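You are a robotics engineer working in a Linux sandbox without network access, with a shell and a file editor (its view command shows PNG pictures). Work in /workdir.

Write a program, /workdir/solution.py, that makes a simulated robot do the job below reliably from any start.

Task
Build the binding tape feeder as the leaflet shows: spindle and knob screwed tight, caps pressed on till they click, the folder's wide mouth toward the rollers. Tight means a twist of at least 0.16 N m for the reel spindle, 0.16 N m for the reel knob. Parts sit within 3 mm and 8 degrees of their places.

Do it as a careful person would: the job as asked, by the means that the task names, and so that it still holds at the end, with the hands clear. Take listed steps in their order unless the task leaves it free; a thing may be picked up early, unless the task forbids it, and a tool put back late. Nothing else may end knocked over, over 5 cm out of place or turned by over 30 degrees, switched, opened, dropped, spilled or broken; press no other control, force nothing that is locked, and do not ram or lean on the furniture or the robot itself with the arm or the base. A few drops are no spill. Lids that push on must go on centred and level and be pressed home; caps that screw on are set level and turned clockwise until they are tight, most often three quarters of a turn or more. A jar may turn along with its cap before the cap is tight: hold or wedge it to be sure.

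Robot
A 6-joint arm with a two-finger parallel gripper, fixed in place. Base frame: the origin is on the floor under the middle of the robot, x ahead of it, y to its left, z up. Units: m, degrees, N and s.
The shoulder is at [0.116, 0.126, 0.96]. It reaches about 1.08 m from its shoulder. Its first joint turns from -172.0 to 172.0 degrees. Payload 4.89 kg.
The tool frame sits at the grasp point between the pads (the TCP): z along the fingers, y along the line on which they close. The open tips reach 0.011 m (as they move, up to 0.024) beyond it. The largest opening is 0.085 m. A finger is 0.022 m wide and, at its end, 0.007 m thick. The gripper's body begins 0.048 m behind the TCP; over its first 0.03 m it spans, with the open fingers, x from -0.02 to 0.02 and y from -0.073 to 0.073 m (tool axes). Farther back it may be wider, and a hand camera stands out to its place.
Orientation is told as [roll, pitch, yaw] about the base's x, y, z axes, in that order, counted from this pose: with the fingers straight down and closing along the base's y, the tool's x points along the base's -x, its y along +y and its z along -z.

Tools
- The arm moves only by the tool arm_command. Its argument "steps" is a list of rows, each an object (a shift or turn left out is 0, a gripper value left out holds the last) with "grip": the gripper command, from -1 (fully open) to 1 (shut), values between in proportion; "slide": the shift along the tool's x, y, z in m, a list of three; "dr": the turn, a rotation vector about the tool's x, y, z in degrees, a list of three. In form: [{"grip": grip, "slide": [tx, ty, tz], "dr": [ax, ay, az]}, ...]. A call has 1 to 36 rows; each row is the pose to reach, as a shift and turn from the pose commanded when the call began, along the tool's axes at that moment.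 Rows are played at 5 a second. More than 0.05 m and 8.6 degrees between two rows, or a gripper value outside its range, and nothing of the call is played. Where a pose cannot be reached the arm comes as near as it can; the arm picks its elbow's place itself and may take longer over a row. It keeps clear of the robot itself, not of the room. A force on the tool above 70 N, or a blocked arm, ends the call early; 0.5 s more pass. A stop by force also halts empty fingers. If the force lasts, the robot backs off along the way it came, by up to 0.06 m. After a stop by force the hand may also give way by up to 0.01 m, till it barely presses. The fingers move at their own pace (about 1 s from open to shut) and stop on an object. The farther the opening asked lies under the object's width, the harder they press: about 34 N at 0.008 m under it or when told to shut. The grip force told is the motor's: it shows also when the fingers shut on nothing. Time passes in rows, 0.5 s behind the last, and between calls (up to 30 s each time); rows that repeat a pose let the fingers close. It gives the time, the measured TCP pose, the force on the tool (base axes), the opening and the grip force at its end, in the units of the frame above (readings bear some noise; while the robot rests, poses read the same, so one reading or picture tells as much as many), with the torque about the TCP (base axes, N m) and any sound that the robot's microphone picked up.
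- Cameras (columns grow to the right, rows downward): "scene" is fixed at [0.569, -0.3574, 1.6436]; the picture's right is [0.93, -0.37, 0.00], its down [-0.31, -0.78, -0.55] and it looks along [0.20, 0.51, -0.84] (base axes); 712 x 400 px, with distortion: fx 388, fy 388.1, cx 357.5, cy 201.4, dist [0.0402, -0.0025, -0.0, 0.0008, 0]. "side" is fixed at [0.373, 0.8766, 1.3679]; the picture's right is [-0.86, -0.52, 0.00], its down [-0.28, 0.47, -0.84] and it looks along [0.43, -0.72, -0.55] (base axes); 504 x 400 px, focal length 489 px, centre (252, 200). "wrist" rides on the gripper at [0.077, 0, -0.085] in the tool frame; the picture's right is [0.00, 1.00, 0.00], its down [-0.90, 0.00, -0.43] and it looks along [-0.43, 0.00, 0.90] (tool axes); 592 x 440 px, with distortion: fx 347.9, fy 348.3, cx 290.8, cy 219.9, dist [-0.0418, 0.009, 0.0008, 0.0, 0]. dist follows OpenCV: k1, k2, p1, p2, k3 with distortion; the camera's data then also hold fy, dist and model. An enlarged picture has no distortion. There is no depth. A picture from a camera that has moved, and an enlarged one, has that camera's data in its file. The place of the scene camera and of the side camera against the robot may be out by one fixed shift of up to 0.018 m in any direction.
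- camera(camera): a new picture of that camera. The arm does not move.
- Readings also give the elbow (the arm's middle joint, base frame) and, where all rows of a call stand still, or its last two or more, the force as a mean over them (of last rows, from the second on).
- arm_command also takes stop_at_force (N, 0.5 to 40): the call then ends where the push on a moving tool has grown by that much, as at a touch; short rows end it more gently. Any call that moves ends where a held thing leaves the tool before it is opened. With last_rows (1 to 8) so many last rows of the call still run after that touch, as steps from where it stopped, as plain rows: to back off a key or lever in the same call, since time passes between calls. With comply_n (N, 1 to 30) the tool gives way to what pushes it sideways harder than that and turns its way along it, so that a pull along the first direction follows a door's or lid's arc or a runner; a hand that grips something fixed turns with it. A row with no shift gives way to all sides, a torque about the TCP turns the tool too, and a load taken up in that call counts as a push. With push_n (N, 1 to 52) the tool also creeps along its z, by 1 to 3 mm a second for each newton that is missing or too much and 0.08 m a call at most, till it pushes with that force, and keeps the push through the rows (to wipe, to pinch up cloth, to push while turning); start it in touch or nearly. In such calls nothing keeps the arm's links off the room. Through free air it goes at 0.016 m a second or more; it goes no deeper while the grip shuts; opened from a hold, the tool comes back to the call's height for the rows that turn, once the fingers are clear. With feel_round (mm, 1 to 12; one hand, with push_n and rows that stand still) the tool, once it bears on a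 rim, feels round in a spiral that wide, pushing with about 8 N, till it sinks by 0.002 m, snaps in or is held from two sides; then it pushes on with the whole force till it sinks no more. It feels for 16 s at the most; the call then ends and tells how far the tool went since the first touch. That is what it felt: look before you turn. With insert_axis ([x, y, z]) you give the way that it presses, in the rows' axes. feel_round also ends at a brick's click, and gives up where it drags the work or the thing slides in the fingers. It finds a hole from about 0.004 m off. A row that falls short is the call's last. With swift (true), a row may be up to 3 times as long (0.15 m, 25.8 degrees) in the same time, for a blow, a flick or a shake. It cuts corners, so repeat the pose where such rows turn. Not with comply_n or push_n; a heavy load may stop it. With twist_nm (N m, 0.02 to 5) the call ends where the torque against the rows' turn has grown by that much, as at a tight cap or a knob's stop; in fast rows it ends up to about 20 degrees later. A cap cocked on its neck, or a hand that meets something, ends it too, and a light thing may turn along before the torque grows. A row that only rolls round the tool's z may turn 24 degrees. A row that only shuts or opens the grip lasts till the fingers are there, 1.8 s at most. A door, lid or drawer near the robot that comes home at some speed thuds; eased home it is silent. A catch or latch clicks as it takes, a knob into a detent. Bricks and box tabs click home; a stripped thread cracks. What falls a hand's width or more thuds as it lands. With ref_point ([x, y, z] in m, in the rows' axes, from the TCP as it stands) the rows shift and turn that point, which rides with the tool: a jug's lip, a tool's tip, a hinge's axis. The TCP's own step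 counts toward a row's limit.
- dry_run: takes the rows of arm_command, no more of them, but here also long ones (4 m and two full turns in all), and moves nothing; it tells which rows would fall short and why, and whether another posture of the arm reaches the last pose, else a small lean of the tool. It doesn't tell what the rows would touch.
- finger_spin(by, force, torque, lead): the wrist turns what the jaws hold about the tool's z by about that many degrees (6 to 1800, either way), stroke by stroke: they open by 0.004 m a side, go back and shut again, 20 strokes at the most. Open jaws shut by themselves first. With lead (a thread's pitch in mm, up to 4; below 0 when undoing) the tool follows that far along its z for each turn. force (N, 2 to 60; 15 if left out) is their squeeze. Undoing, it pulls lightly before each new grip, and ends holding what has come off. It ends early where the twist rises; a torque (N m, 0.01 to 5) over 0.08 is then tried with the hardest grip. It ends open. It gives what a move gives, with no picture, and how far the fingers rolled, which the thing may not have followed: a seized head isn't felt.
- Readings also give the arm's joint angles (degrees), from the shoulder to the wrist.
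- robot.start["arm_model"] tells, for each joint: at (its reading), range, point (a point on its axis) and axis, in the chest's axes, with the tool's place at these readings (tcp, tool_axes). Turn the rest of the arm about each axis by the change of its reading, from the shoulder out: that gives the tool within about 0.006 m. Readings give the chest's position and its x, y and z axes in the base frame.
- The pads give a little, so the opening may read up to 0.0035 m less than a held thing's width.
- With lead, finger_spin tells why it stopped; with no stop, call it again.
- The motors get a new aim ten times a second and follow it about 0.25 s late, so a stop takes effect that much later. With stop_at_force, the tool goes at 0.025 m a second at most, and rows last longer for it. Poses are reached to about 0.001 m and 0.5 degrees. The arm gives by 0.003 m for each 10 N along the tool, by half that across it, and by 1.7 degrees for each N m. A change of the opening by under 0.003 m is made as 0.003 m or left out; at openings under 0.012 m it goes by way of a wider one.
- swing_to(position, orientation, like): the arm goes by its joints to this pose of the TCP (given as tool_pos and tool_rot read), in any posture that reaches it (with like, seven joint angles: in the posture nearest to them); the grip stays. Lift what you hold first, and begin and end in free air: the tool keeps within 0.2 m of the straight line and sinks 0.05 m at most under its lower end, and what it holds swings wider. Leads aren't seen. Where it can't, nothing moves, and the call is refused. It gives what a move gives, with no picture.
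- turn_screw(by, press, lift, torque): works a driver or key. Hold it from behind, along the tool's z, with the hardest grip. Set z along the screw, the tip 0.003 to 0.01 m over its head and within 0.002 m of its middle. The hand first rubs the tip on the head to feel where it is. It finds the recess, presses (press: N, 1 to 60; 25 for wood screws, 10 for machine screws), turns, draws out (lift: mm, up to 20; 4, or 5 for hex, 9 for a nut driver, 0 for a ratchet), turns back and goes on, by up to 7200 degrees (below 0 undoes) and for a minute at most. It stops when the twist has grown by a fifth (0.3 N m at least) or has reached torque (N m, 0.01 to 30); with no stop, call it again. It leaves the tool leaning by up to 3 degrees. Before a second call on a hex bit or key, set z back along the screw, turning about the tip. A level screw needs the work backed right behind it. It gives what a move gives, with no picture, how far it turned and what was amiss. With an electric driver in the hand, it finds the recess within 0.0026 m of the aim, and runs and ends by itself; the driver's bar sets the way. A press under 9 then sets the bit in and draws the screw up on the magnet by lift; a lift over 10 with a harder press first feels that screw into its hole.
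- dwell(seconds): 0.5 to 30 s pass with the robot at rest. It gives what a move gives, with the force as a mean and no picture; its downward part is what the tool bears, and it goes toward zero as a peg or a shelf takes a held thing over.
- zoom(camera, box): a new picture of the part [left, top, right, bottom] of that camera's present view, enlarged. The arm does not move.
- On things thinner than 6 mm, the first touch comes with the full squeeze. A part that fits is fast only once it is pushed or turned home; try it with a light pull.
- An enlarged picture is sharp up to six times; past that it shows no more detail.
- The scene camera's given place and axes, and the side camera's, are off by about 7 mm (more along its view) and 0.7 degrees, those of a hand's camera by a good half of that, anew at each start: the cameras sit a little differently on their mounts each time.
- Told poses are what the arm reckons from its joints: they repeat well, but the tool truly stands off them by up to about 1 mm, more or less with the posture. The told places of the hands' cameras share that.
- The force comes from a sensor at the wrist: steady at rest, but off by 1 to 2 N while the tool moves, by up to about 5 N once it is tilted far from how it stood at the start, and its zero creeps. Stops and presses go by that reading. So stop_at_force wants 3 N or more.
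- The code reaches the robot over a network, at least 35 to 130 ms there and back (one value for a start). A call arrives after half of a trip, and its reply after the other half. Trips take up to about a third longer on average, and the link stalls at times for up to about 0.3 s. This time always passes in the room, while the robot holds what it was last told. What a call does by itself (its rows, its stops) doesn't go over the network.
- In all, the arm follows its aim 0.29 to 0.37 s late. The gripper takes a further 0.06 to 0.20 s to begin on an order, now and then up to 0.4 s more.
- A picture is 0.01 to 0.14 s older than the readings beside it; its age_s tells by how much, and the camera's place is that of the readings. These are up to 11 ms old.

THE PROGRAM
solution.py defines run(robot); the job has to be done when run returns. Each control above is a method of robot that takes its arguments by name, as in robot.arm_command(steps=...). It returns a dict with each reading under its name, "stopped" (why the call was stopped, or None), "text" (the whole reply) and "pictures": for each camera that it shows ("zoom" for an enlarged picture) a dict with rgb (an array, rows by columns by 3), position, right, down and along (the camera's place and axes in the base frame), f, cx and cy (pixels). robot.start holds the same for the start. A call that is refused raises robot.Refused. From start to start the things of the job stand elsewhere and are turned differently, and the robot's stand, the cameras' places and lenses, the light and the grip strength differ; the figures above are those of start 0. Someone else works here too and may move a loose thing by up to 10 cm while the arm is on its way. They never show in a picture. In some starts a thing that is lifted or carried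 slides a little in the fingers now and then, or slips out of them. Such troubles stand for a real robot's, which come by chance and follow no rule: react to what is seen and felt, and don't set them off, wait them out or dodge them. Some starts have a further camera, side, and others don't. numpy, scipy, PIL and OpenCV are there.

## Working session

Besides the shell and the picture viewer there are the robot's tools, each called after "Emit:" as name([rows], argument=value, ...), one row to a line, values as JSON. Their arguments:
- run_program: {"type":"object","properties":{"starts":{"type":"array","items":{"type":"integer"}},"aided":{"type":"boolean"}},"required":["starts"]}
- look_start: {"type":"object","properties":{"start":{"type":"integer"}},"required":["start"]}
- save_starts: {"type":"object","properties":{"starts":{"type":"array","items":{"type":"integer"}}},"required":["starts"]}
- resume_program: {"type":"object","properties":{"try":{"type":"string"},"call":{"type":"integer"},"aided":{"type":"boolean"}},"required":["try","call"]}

Start 0 reads:
time_s: 0.0
tool_pos: [0.4381, -0.022, 1.0005]
tool_rot: [0.1, 0.0, -0.1]
wrist_force: [0.0, 0.0, 0.0]
wrist_torque: [0.0, 0.0, 0.0]
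finger_gap: 0.0853
grip_force: 0.1
joint angles: [-24.1, -16.0, 0.0, 124.7, 108.7, 89.9, -24.0]
elbow: [-0.0441, 0.0541, 1.3691]
chest position: [0.0, -0.0001, 0.96]
chest axes: [[1.0, -0.0002, 0.0], [0.0002, 1.0, 0.0], [0.0, 0.0, 1.0]]
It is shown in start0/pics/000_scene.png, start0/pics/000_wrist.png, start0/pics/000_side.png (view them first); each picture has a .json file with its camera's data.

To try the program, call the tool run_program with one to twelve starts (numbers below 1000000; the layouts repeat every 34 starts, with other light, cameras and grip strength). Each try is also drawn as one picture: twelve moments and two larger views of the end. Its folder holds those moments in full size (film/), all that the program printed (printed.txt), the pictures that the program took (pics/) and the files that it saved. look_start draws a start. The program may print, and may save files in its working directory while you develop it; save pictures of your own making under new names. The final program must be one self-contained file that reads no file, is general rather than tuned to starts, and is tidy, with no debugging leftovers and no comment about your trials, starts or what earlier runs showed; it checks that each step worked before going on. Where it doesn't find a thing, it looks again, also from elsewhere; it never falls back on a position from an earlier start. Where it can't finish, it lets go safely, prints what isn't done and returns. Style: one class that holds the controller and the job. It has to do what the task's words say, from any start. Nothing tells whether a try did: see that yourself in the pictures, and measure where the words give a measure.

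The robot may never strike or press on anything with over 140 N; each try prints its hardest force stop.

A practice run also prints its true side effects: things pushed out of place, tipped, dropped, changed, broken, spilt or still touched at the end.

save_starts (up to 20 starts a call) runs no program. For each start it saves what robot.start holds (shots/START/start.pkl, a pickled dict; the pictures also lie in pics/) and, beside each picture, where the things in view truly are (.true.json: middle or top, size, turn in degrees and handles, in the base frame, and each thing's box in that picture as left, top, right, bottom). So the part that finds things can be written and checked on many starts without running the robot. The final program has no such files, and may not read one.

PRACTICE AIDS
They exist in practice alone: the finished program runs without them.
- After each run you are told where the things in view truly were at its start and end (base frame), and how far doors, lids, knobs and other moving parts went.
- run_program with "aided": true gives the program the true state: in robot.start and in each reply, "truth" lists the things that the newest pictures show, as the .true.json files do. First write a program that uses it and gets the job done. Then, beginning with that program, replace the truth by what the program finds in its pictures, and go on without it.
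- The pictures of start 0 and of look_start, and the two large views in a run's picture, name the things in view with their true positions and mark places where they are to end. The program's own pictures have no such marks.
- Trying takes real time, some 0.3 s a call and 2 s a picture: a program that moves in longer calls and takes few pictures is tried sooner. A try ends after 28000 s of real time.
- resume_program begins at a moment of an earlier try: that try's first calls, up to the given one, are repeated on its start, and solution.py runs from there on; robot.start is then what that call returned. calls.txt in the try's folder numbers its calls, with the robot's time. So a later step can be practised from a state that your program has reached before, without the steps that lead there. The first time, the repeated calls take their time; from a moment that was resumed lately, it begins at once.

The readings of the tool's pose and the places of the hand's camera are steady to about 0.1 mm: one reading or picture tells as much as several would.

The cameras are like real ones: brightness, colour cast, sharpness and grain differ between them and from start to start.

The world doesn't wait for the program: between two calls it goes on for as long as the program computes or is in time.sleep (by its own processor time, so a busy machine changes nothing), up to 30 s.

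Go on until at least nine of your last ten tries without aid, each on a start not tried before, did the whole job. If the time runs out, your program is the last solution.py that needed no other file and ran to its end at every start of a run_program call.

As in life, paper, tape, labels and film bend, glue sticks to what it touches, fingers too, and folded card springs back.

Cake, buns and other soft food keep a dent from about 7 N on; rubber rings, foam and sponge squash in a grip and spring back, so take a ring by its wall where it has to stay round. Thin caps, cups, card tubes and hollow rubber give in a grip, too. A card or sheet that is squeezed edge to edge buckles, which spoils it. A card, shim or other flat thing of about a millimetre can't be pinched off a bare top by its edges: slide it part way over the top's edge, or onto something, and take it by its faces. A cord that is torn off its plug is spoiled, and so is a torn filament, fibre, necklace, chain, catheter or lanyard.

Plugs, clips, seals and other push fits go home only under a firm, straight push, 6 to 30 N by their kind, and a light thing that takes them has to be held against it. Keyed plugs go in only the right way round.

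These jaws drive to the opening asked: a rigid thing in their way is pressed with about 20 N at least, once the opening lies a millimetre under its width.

```bash
cd /workdir; ls -laR . | head -50; cat start0/pics/*.json; nproc; free -g; python3 -c "import numpy, scipy, cv2, PIL; print(numpy.__version__, scipy.__version__, cv2.__version__, PIL.__version__)"
```

```text
.:
total 16
drwxr-xr-x  4 agent agent 4096 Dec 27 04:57 .
drwxr-xr-x 22 root  root  4096 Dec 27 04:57 ..
drwxr-xr-x  2 agent agent 4096 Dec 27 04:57 pics
drwxr-xr-x  3 agent agent 4096 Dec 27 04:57 start0

./pics:
total 8
drwxr-xr-x 2 agent agent 4096 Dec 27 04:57 .
drwxr-xr-x 4 agent agent 4096 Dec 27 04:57 ..

./start0:
total 12
drwxr-xr-x 3 agent agent 4096 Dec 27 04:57 .
drwxr-xr-x 4 agent agent 4096 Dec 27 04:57 ..
drwxr-xr-x 2 agent agent 4096 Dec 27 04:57 pics

./start0/pics:
total 1164
drwxr-xr-x 2 agent agent   4096 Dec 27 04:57 .
drwxr-xr-x 3 agent agent   4096 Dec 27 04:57 ..
-rw-r--r-- 1 agent agent    274 Jan  1  1970 000_scene.json
-rw-r--r-- 1 agent agent 489143 Jan  1  1970 000_scene.png
-rw-r--r-- 1 agent agent    197 Jan  1  1970 000_side.json
-rw-r--r-- 1 agent agent 322746 Jan  1  1970 000_side.png
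-rw-r--r-- 1 agent agent    269 Jan  1  1970 000_wrist.json
-rw-r--r-- 1 agent agent 355020 Jan  1  1970 000_wrist.png
{"position": [0.569, -0.3574, 1.6436], "right": [0.9283, -0.3718, 0.0], "down": [-0.3116, -0.7782, -0.5452], "along": [0.2027, 0.5062, -0.8383], "f": 388.0, "cx": 357.5, "cy": 201.4, "fy": 388.1, "dist": [0.0402, -0.0025, -0.0, 0.0008, 0], "model": "radial", "age_s": 0.115}{"position": [0.373, 0.8766, 1.3679], "right": [-0.8553, -0.5182, 0.0], "down": [-0.2835, 0.4679, -0.8371], "along": [0.4337, -0.7159, -0.5471], "f": 489.2, "cx": 252.0, "cy": 200.0, "age_s": 0.11}{"position": [0.3619, -0.0216, 1.0863], "right": [0.002, 1.0, 0.0026], "down": [0.9029, -0.0029, 0.4298], "along": [0.4298, 0.0015, -0.9029], "f": 347.9, "cx": 290.8, "cy": 219.9, "fy": 348.3, "dist": [-0.0418, 0.009, 0.0008, 0.0, 0], "model": "radial", "age_s": 0.101}2
               total        used        free      shared  buff/cache   available
Mem:               3           0           3           0           0           3
Swap:              0           0           0
2.3.5 1.16.1 4.12.0 12.3.0
```

View /workdir/start0/pics/000_scene.png

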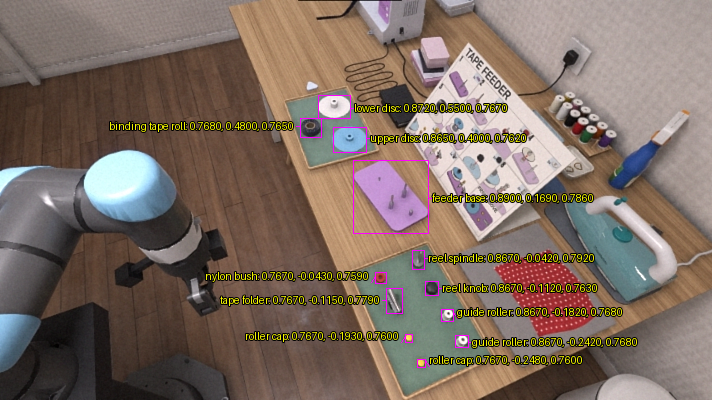

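View /workdir/start0/pics/000_wrist.png

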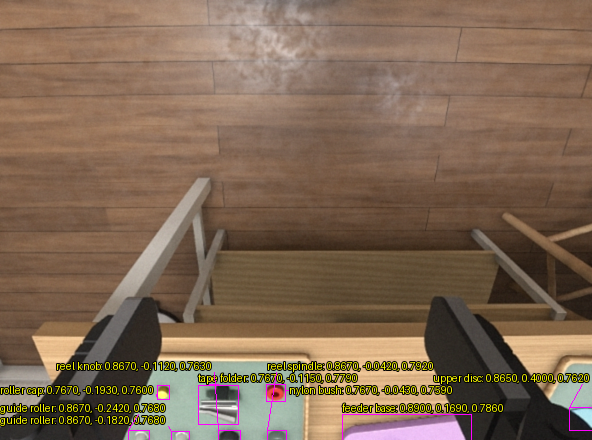

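View /workdir/start0/pics/000_side.png

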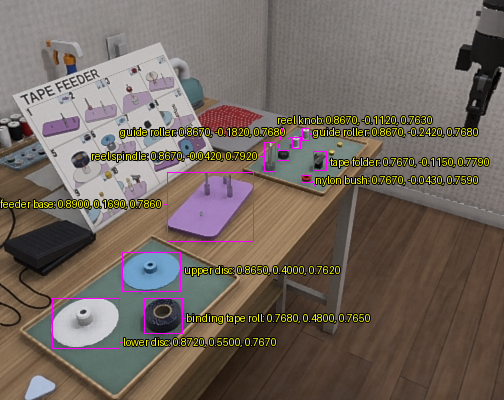

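Emit:
save_starts(starts=[0,1,2,3,4,5,6,7,8,9,10,11,12,13,14,15,16,17,18,19])

```text
shots/0: start.pkl, pics/000_scene.true.json, pics/000_wrist.true.json, pics/000_side.true.json
shots/1: start.pkl, pics/000_scene.true.json, pics/000_wrist.true.json, pics/000_side.true.json
shots/2: start.pkl, pics/000_scene.true.json, pics/000_wrist.true.json, pics/000_side.true.json
shots/3: start.pkl, pics/000_scene.true.json, pics/000_wrist.true.json, pics/000_side.true.json
shots/4: start.pkl, pics/000_scene.true.json, pics/000_wrist.true.json, pics/000_side.true.json
shots/5: start.pkl, pics/000_scene.true.json, pics/000_wrist.true.json, pics/000_side.true.json
shots/6: start.pkl, pics/000_scene.true.json, pics/000_wrist.true.json, pics/000_side.true.json
shots/7: start.pkl, pics/000_scene.true.json, pics/000_wrist.true.json, pics/000_side.true.json
shots/8: start.pkl, pics/000_scene.true.json, pics/000_wrist.true.json, pics/000_side.true.json
shots/9: start.pkl, pics/000_scene.true.json, pics/000_wrist.true.json, pics/000_side.true.json
shots/10: start.pkl, pics/000_scene.true.json, pics/000_wrist.true.json, pics/000_side.true.json
shots/11: start.pkl, pics/000_scene.true.json, pics/000_wrist.true.json, pics/000_side.true.json
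shots/12: start.pkl, pics/000_scene.true.json, pics/000_wrist.true.json, pics/000_side.true.json
shots/13: start.pkl, pics/000_scene.true.json, pics/000_wrist.true.json, pics/000_side.true.json
shots/14: start.pkl, pics/000_scene.true.json, pics/000_wrist.true.json, pics/000_side.true.json
shots/15: start.pkl, pics/000_scene.true.json, pics/000_wrist.true.json, pics/000_side.true.json
shots/16: start.pkl, pics/000_scene.true.json, pics/000_wrist.true.json, pics/000_side.true.json
shots/17: start.pkl, pics/000_scene.true.json, pics/000_wrist.true.json, pics/000_side.true.json
shots/18: start.pkl, pics/000_scene.true.json, pics/000_wrist.true.json, pics/000_side.true.json
shots/19: start.pkl, pics/000_scene.true.json, pics/000_wrist.true.json, pics/000_side.true.json
```

```bash
cd /workdir; cat > solution.py <<'E'
import numpy as np, pickle
def run(robot):
    s=robot.start
    for k,v in s.items():
        if k!='pictures': print(k,v)
    r=robot.zoom(camera='scene',box=[390,30,590,250])
    print(r['text'])
    r=robot.zoom(camera='side',box=[0,30,220,240])
    r=robot.zoom(camera='scene',box=[340,150,440,240])
    r=robot.zoom(camera='scene',box=[360,240,490,380])
    r=robot.zoom(camera='side',box=[250,115,360,195])
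    r=robot.zoom(camera='side',box=[40,240,200,360])
    r=robot.zoom(camera='side',box=[160,160,260,250])
    print({k:(v if k!='rgb' else v.shape) for k,v in r['pictures']['zoom'].items()})
E
```

```text
(no output)
```

Emit:
run_program(starts=[0], aided=true)

```text
start 0: the program ran to its end; ended at 1 s after 7 calls; force stops 0; side effects: none; picture: runs/002_start0/film.png
truly, at the start (base frame, m): feeder base middle [0.89, 0.169, 0.786], turned -81.0 degrees; nylon bush middle [0.767, -0.043, 0.759], turned -90.0 degrees; lower disc middle [0.872, 0.55, 0.767], turned -93.0 degrees; binding tape roll middle [0.768, 0.48, 0.765], turned -93.0 degrees; upper disc middle [0.865, 0.4, 0.762], turned -93.0 degrees; guide roller middle [0.867, -0.182, 0.768], turned -90.0 degrees; guide roller middle [0.867, -0.242, 0.768], turned -90.0 degrees; tape folder middle [0.767, -0.115, 0.779], turned -90.0 degrees; reel spindle middle [0.867, -0.042, 0.792], turned -90.0 degrees; reel knob middle [0.867, -0.112, 0.763], turned -90.0 degrees; roller cap middle [0.767, -0.193, 0.76], turned -90.0 degrees; roller cap middle [0.767, -0.248, 0.76], turned -90.0 degrees
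truly, at the end (base frame, m): feeder base middle [0.89, 0.169, 0.786], turned -81.0 degrees; nylon bush middle [0.767, -0.043, 0.759], turned -90.0 degrees; lower disc middle [0.872, 0.55, 0.767], turned -93.0 degrees; binding tape roll middle [0.768, 0.48, 0.765], turned -93.0 degrees; upper disc middle [0.865, 0.4, 0.762], turned -93.0 degrees; guide roller middle [0.867, -0.182, 0.768], turned -90.0 degrees; guide roller middle [0.867, -0.242, 0.768], turned -90.0 degrees; tape folder middle [0.767, -0.115, 0.779], turned -90.0 degrees; reel spindle middle [0.867, -0.042, 0.792], turned -90.0 degrees; reel knob middle [0.867, -0.112, 0.763], turned -90.0 degrees; roller cap middle [0.767, -0.193, 0.76], turned -90.0 degrees; roller cap middle [0.767, -0.248, 0.76], turned -90.0 degrees
t': 0, 'foot_top_z': [0.755, 0.763]}, {'name': 'lower disc', 'centre': [0.872, 0.55, 0.767], 'size': [0.104, 0.101, 0.023], 'yaw': -93.0, 'tilt': 0, 'foot_top_z': [0.755, 0.778]}, {'name': 'binding tape roll', 'centre': [0.768, 0.48, 0.765], 'size': [0.058, 0.058, 0.02], 'yaw': -93.0, 'tilt': 0, 'foot_top_z': [0.755, 0.775]}, {'name': 'upper disc', 'centre': [0.865, 0.4, 0.762], 'size': [0.104, 0.101, 0.015], 'yaw': -93.0, 'tilt': 0, 'foot_top_z': [0.755, 0.77]}, {'name': 'guide roller', 'centre': [0.867, -0.182, 0.768], 'size': [0.018, 0.017, 0.026], 'yaw': -90.0, 'tilt': 0, 'foot_top_z': [0.755, 0.781]}, {'name': 'guide roller', 'centre': [0.867, -0.242, 0.768], 'size': [0.018, 0.017, 0.026], 'yaw': -90.0, 'tilt': 0, 'foot_top_z': [0.755, 0.781]}, {'name': 'tape folder', 'centre': [0.767, -0.115, 0.779], 'size': [0.048, 0.017, 0.049], 'yaw': -90.0, 'tilt': 0, 'foot_top_z': [0.755, 0.804]}, {'name': 'reel spindle', 'centre': [0.867, -0.042, 0.792], 'size': [0.026, 0.026, 0.074], 'yaw':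 -90.0, 'tilt': 0, 'foot_top_z': [0.755, 0.829]}, {'name': 'reel knob', 'centre': [0.867, -0.112, 0.763], 'size': [0.03, 0.029, 0.017], 'yaw': -90.0, 'tilt': 0, 'foot_top_z': [0.755, 0.772]}, {'name': 'roller cap', 'centre': [0.767, -0.193, 0.76], 'size': [0.014, 0.014, 0.011], 'yaw': -90.0, 'tilt': 0, 'foot_top_z': [0.755, 0.766]}, {'name': 'roller cap', 'centre': [0.767, -0.248, 0.76], 'size': [0.014, 0.014, 0.011], 'yaw': -90.0, 'tilt': 0, 'foot_top_z': [0.755, 0.766]}]
arm_model {'at': [-24.09, -15.98, 0.0, 124.71, 108.72, 89.92, -24.02], 'range': [[-170.0, 170.0], [-95.0, 112.0], [0.0, 0.0], [2.0, 164.0], [-66.0, 273.0], [-170.0, 170.0], [-175.0, 175.0]], 'point': [[0.06, 0.0, 0.0], [0.1163, 0.126, 0.0], [0.1163, 0.126, 0.0], [-0.044, 0.0541, 0.4086], [0.2949, -0.0974, 0.2827], [0.3468, 0.0186, 0.2827], [0.4381, -0.0221, 0.1827]], 'axis': [[0.0, 0.0, 1.0], [0.4081, 0.9129, 0.0], [0.0, 0.0, 0.0], [0.4081, 0.9129, 0.0], [-0.4081, -0.9129, 0.0], [-0.9129, 0.4081, 0.0002], [0.0004, 0.0013, -1.0]], 'slides': [False, False, False, False, False, False, False], 'tcp': [0.4382, -0.0219, 0.0406], 'tool_axes': [[-1.0, 0.0011, -0.0004], [0.0011, 1.0, 0.0013], [0.0004, 0.0013, -1.0]]}
1.82 times; it has an f, cx and cy of its own
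{'position': array([0.373 , 0.8766, 1.3679]), 'right': array([-0.8553, -0.5182,  0.    ]), 'down': array([-0.2835,  0.4679, -0.8371]), 'along': array([ 0.4337, -0.7159, -0.5471]), 'f': 2174.0, 'cx': 438.7, 'cy': 177.8, 'age_s': 0.101, 'rgb': (400, 504, 3)}
```

```bash
cd /workdir; ls -R runs | head -50; cat runs/002_start0/printed.txt; cat shots/0/pics/000_scene.true.json; cat runs/002_start0/calls.txt
```

```text
runs:
002_start0

runs/002_start0:
calls.txt
film
film.png
pics
printed.txt
solution.py

runs/002_start0/film:
00_0s.png
01_0s.png
02_0s.png
03_0s.png
04_0s.png
05_0s.png
06_1s.png
07_1s.png
08_1s.png
09_1s.png
10_1s.png
11_1s.png

runs/002_start0/pics:
000_scene.json
000_scene.png
000_side.json
000_side.png
000_wrist.json
000_wrist.png
001_zoom.json
001_zoom.png
002_zoom.json
002_zoom.png
003_zoom.json
003_zoom.png
004_zoom.json
004_zoom.png
005_zoom.json
005_zoom.png
006_zoom.json
006_zoom.png
007_zoom.json
007_zoom.png
stopped None
text time_s: 0.0
tool_pos: [0.4381, -0.022, 1.0005]
tool_rot: [0.1, 0.0, -0.1]
wrist_force: [0.0, 0.0, 0.0]
wrist_torque: [0.0, 0.0, 0.0]
finger_gap: 0.0853
grip_force: 0.1
joint angles: [-24.1, -16.0, 0.0, 124.7, 108.7, 89.9, -24.0]
elbow: [-0.0441, 0.0541, 1.3691]
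chest position: [0.0, -0.0001, 0.96]
chest axes: [[1.0, -0.0002, 0.0], [0.0002, 1.0, 0.0], [0.0, 0.0, 1.0]]
time_s 0.0
tool_pos [0.4381, -0.022, 1.0005]
tool_rot [0.1, 0.0, -0.1]
wrist_force [0.0, 0.0, 0.0]
wrist_torque [0.0, 0.0, 0.0]
finger_gap 0.0853
grip_force 0.1
joint angles [-24.1, -16.0, 0.0, 124.7, 108.7, 89.9, -24.0]
elbow [-0.0441, 0.0541, 1.3691]
chest position [0.0, -0.0001, 0.96]
chest axes [[1.0, -0.0002, 0.0], [0.0002, 1.0, 0.0], [0.0, 0.0, 1.0]]
truth [{'name': 'feeder base', 'centre': [0.89, 0.169, 0.786], 'size': [0.22, 0.115, 0.072], 'yaw': -81.0, 'tilt': 0, 'foot_top_z': [0.75, 0.821]}, {'name': 'nylon bush', 'centre': [0.767, -0.043, 0.759], 'size': [0.024, 0.023, 0.008], 'yaw': -90.0, 'tilt': 0, 'foot_top_z': [0.755, 0.763]}, {'name': 'lower disc', 'centre': [0.872, 0.55, 0.767], 'size': [0.104, 0.101, 0.023], 'yaw': -93.0, 'tilt': 0, 'foot_top_z': [0.755, 0.778]}, {'name': 'binding tape roll', 'centre': [0.768, 0.48, 0.765], 'size': [0.058, 0.058, 0.02], 'yaw': -93.0, 'tilt': 0, 'foot_top_z': [0.755, 0.775]}, {'name': 'upper disc', 'centre': [0.865, 0.4, 0.762], 'size': [0.104, 0.101, 0.015], 'yaw': -93.0, 'tilt': 0, 'foot_top_z': [0.755, 0.77]}, {'name': 'guide roller', 'centre': [0.867, -0.182, 0.768], 'size': [0.018, 0.017, 0.026], 'yaw': -90.0, 'tilt': 0, 'foot_top_z': [0.755, 0.781]}, {'name': 'guide roller', 'centre': [0.867, -0.242, 0.768], 'size': [0.018, 0.017, 0.026], 'yaw': -90.0, 'tilt': 0, 'foot_top_z': [0.755, 0.781]}, {'name': 'tape folder', 'centre': [0.767, -0.115, 0.779], 'size': [0.048, 0.017, 0.049], 'yaw': -90.0, 'tilt': 0, 'foot_top_z': [0.755, 0.804]}, {'name': 'reel spindle', 'centre': [0.867, -0.042, 0.792], 'size': [0.026, 0.026, 0.074], 'yaw': -90.0, 'tilt': 0, 'foot_top_z': [0.755, 0.829]}, {'name': 'reel knob', 'centre':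 [0.867, -0.112, 0.763], 'size': [0.03, 0.029, 0.017], 'yaw': -90.0, 'tilt': 0, 'foot_top_z': [0.755, 0.772]}, {'name': 'roller cap', 'centre': [0.767, -0.193, 0.76], 'size': [0.014, 0.014, 0.011], 'yaw': -90.0, 'tilt': 0, 'foot_top_z': [0.755, 0.766]}, {'name': 'roller cap', 'centre': [0.767, -0.248, 0.76], 'size': [0.014, 0.014, 0.011], 'yaw': -90.0, 'tilt': 0, 'foot_top_z': [0.755, 0.766]}]
arm_model {'at': [-24.09, -15.98, 0.0, 124.71, 108.72, 89.92, -24.02], 'range': [[-170.0, 170.0], [-95.0, 112.0], [0.0, 0.0], [2.0, 164.0], [-66.0, 273.0], [-170.0, 170.0], [-175.0, 175.0]], 'point': [[0.06, 0.0, 0.0], [0.1163, 0.126, 0.0], [0.1163, 0.126, 0.0], [-0.044, 0.0541, 0.4086], [0.2949, -0.0974, 0.2827], [0.3468, 0.0186, 0.2827], [0.4381, -0.0221, 0.1827]], 'axis': [[0.0, 0.0, 1.0], [0.4081, 0.9129, 0.0], [0.0, 0.0, 0.0], [0.4081, 0.9129, 0.0], [-0.4081, -0.9129, 0.0], [-0.9129, 0.4081, 0.0002], [0.0004, 0.0013, -1.0]], 'slides': [False, False, False, False, False, False, False], 'tcp': [0.4382, -0.0219, 0.0406], 'tool_axes': [[-1.0, 0.0011, -0.0004], [0.0011, 1.0, 0.0013], [0.0004, 0.0013, -1.0]]}
1.82 times; it has an f, cx and cy of its own
{'position': array([0.373 , 0.8766, 1.3679]), 'right': array([-0.8553, -0.5182,  0.    ]), 'down': array([-0.2835,  0.4679, -0.8371]), 'along': array([ 0.4337, -0.7159, -0.5471]), 'f': 2174.0, 'cx': 438.7, 'cy': 177.8, 'age_s': 0.101, 'rgb': (400, 504, 3)}
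{"time_s": 0.0, "things": [{"name": "feeder base", "centre": [0.89, 0.169, 0.786], "size": [0.22, 0.115, 0.072], "yaw": -81.0, "tilt": 0, "foot_top_z": [0.75, 0.821], "box": [353, 160, 428, 233]}, {"name": "nylon bush", "centre": [0.767, -0.043, 0.759], "size": [0.024, 0.023, 0.008], "yaw": -90.0, "tilt": 0, "foot_top_z": [0.755, 0.763], "box": [375, 272, 386, 283]}, {"name": "lower disc", "centre": [0.872, 0.55, 0.767], "size": [0.104, 0.101, 0.023], "yaw": -93.0, "tilt": 0, "foot_top_z": [0.755, 0.778], "box": [318, 95, 350, 118]}, {"name": "binding tape roll", "centre": [0.768, 0.48, 0.765], "size": [0.058, 0.058, 0.02], "yaw": -93.0, "tilt": 0, "foot_top_z": [0.755, 0.775], "box": [300, 118, 321, 137]}, {"name": "upper disc", "centre": [0.865, 0.4, 0.762], "size": [0.104, 0.101, 0.015], "yaw": -93.0, "tilt": 0, "foot_top_z": [0.755, 0.77], "box": [333, 127, 366, 152]}, {"name": "guide roller", "centre": [0.867, -0.182, 0.768], "size": [0.018, 0.017, 0.026], "yaw": -90.0, "tilt": 0, "foot_top_z": [0.755, 0.781], "box": [441, 309, 453, 321]}, {"name": "guide roller", "centre": [0.867, -0.242, 0.768], "size": [0.018, 0.017, 0.026], "yaw": -90.0, "tilt": 0, "foot_top_z": [0.755, 0.781], "box": [455, 335, 468, 347]}, {"name": "tape folder", "centre": [0.767, -0.115, 0.779], "size": [0.048, 0.017, 0.049], "yaw": -90.0, "tilt": 0, "foot_top_z": [0.755, 0.804], "box": [386, 288, 402, 313]}, {"name": "reel spindle", "centre": [0.867, -0.042, 0.792], "size": [0.026, 0.026, 0.074], "yaw": -90.0, "tilt": 0, "foot_top_z": [0.755, 0.829], "box": [412, 250, 424, 269]}, {"name": "reel knob", "centre": [0.867, -0.112, 0.763], "size": [0.03, 0.029, 0.017], "yaw": -90.0, "tilt": 0, "foot_top_z": [0.755, 0.772], "box": [425, 281, 438, 295]}, {"name": "roller cap", "centre": [0.767, -0.193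, 0.76], "size": [0.014, 0.014, 0.011], "yaw": -90.0, "tilt": 0, "foot_top_z": [0.755, 0.766], "box": [405, 334, 412, 342]}, {"name": "roller cap", "centre": [0.767, -0.248, 0.76], "size": [0.014, 0.014, 0.011], "yaw": -90.0, "tilt": 0, "foot_top_z": [0.755, 0.766], "box": [417, 359, 425, 367]}]}1 0.3 s zoom
2 0.4 s zoom
3 0.5 s zoom
4 0.6 s zoom
5 0.7 s zoom
6 0.8 s zoom
7 0.9 s zoom
```

View /workdir/runs/002_start0/pics/001_zoom.png

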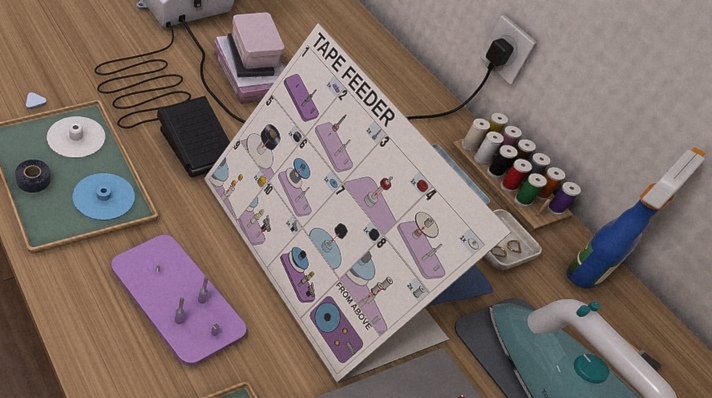

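View /workdir/runs/002_start0/pics/002_zoom.png

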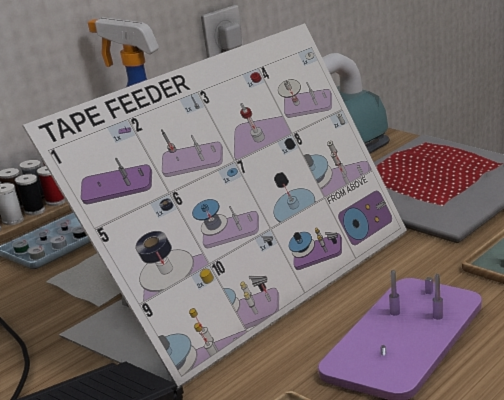

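View /workdir/runs/002_start0/pics/005_zoom.png

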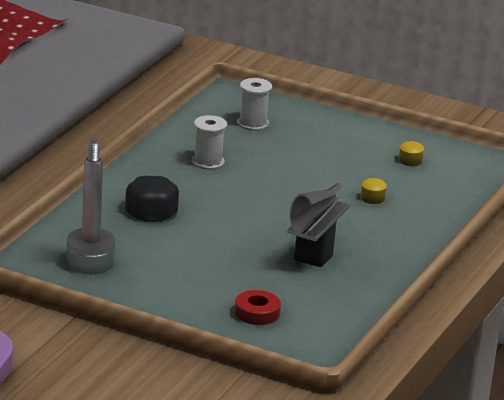

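View /workdir/runs/002_start0/pics/006_zoom.png

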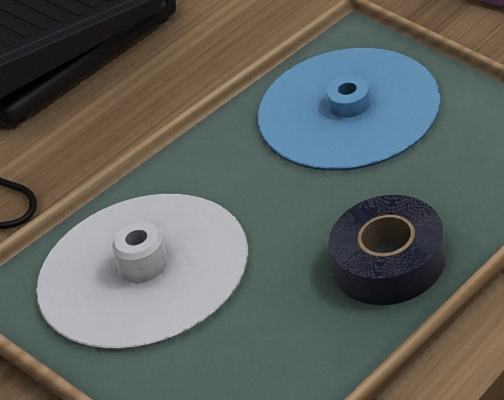

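View /workdir/runs/002_start0/pics/007_zoom.png

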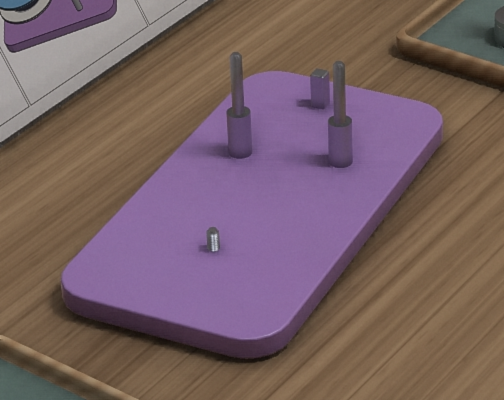

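View /workdir/runs/002_start0/film.png

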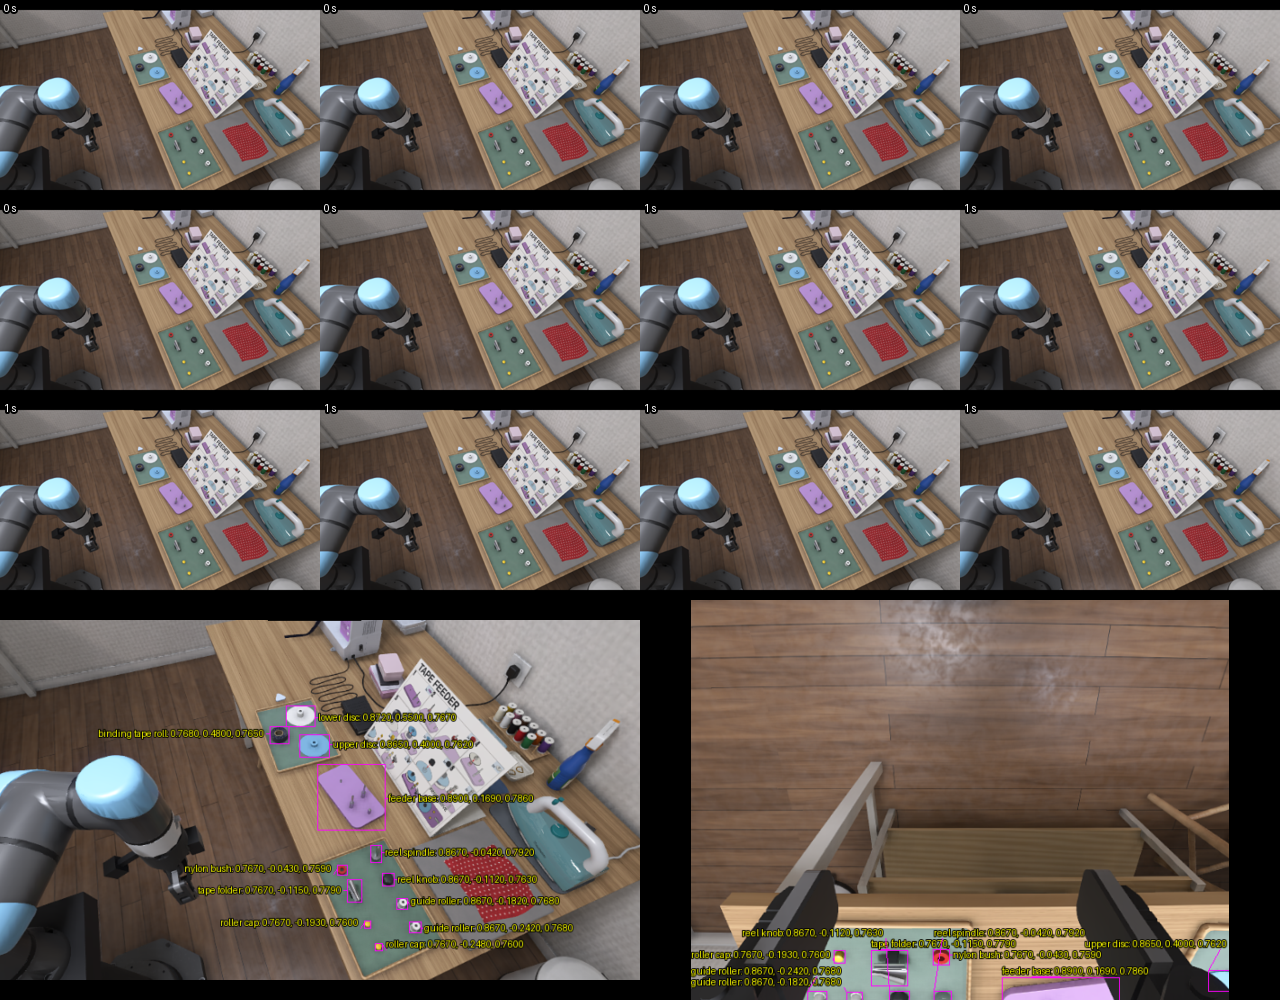

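Emit:
save_starts(starts=[34,35,36,37,38,39,40,41,42,43,44,45,46,47,48,49,50,51,52,53])

```text
shots/34: start.pkl, pics/000_scene.true.json, pics/000_wrist.true.json, pics/000_side.true.json
shots/35: start.pkl, pics/000_scene.true.json, pics/000_wrist.true.json, pics/000_side.true.json
shots/36: start.pkl, pics/000_scene.true.json, pics/000_wrist.true.json, pics/000_side.true.json
shots/37: start.pkl, pics/000_scene.true.json, pics/000_wrist.true.json, pics/000_side.true.json
shots/38: start.pkl, pics/000_scene.true.json, pics/000_wrist.true.json, pics/000_side.true.json
shots/39: start.pkl, pics/000_scene.true.json, pics/000_wrist.true.json, pics/000_side.true.json
shots/40: start.pkl, pics/000_scene.true.json, pics/000_wrist.true.json, pics/000_side.true.json
shots/41: start.pkl, pics/000_scene.true.json, pics/000_wrist.true.json, pics/000_side.true.json
shots/42: start.pkl, pics/000_scene.true.json, pics/000_wrist.true.json, pics/000_side.true.json
shots/43: start.pkl, pics/000_scene.true.json, pics/000_wrist.true.json, pics/000_side.true.json
shots/44: start.pkl, pics/000_scene.true.json, pics/000_wrist.true.json, pics/000_side.true.json
shots/45: start.pkl, pics/000_scene.true.json, pics/000_wrist.true.json, pics/000_side.true.json
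shots/46: start.pkl, pics/000_scene.true.json, pics/000_wrist.true.json, pics/000_side.true.json
shots/47: start.pkl, pics/000_scene.true.json, pics/000_wrist.true.json, pics/000_side.true.json
shots/48: start.pkl, pics/000_scene.true.json, pics/000_wrist.true.json, pics/000_side.true.json
shots/49: start.pkl, pics/000_scene.true.json, pics/000_wrist.true.json, pics/000_side.true.json
shots/50: start.pkl, pics/000_scene.true.json, pics/000_wrist.true.json, pics/000_side.true.json
shots/51: start.pkl, pics/000_scene.true.json, pics/000_wrist.true.json, pics/000_side.true.json
shots/52: start.pkl, pics/000_scene.true.json, pics/000_wrist.true.json, pics/000_side.true.json
shots/53: start.pkl, pics/000_scene.true.json, pics/000_wrist.true.json, pics/000_side.true.json
```

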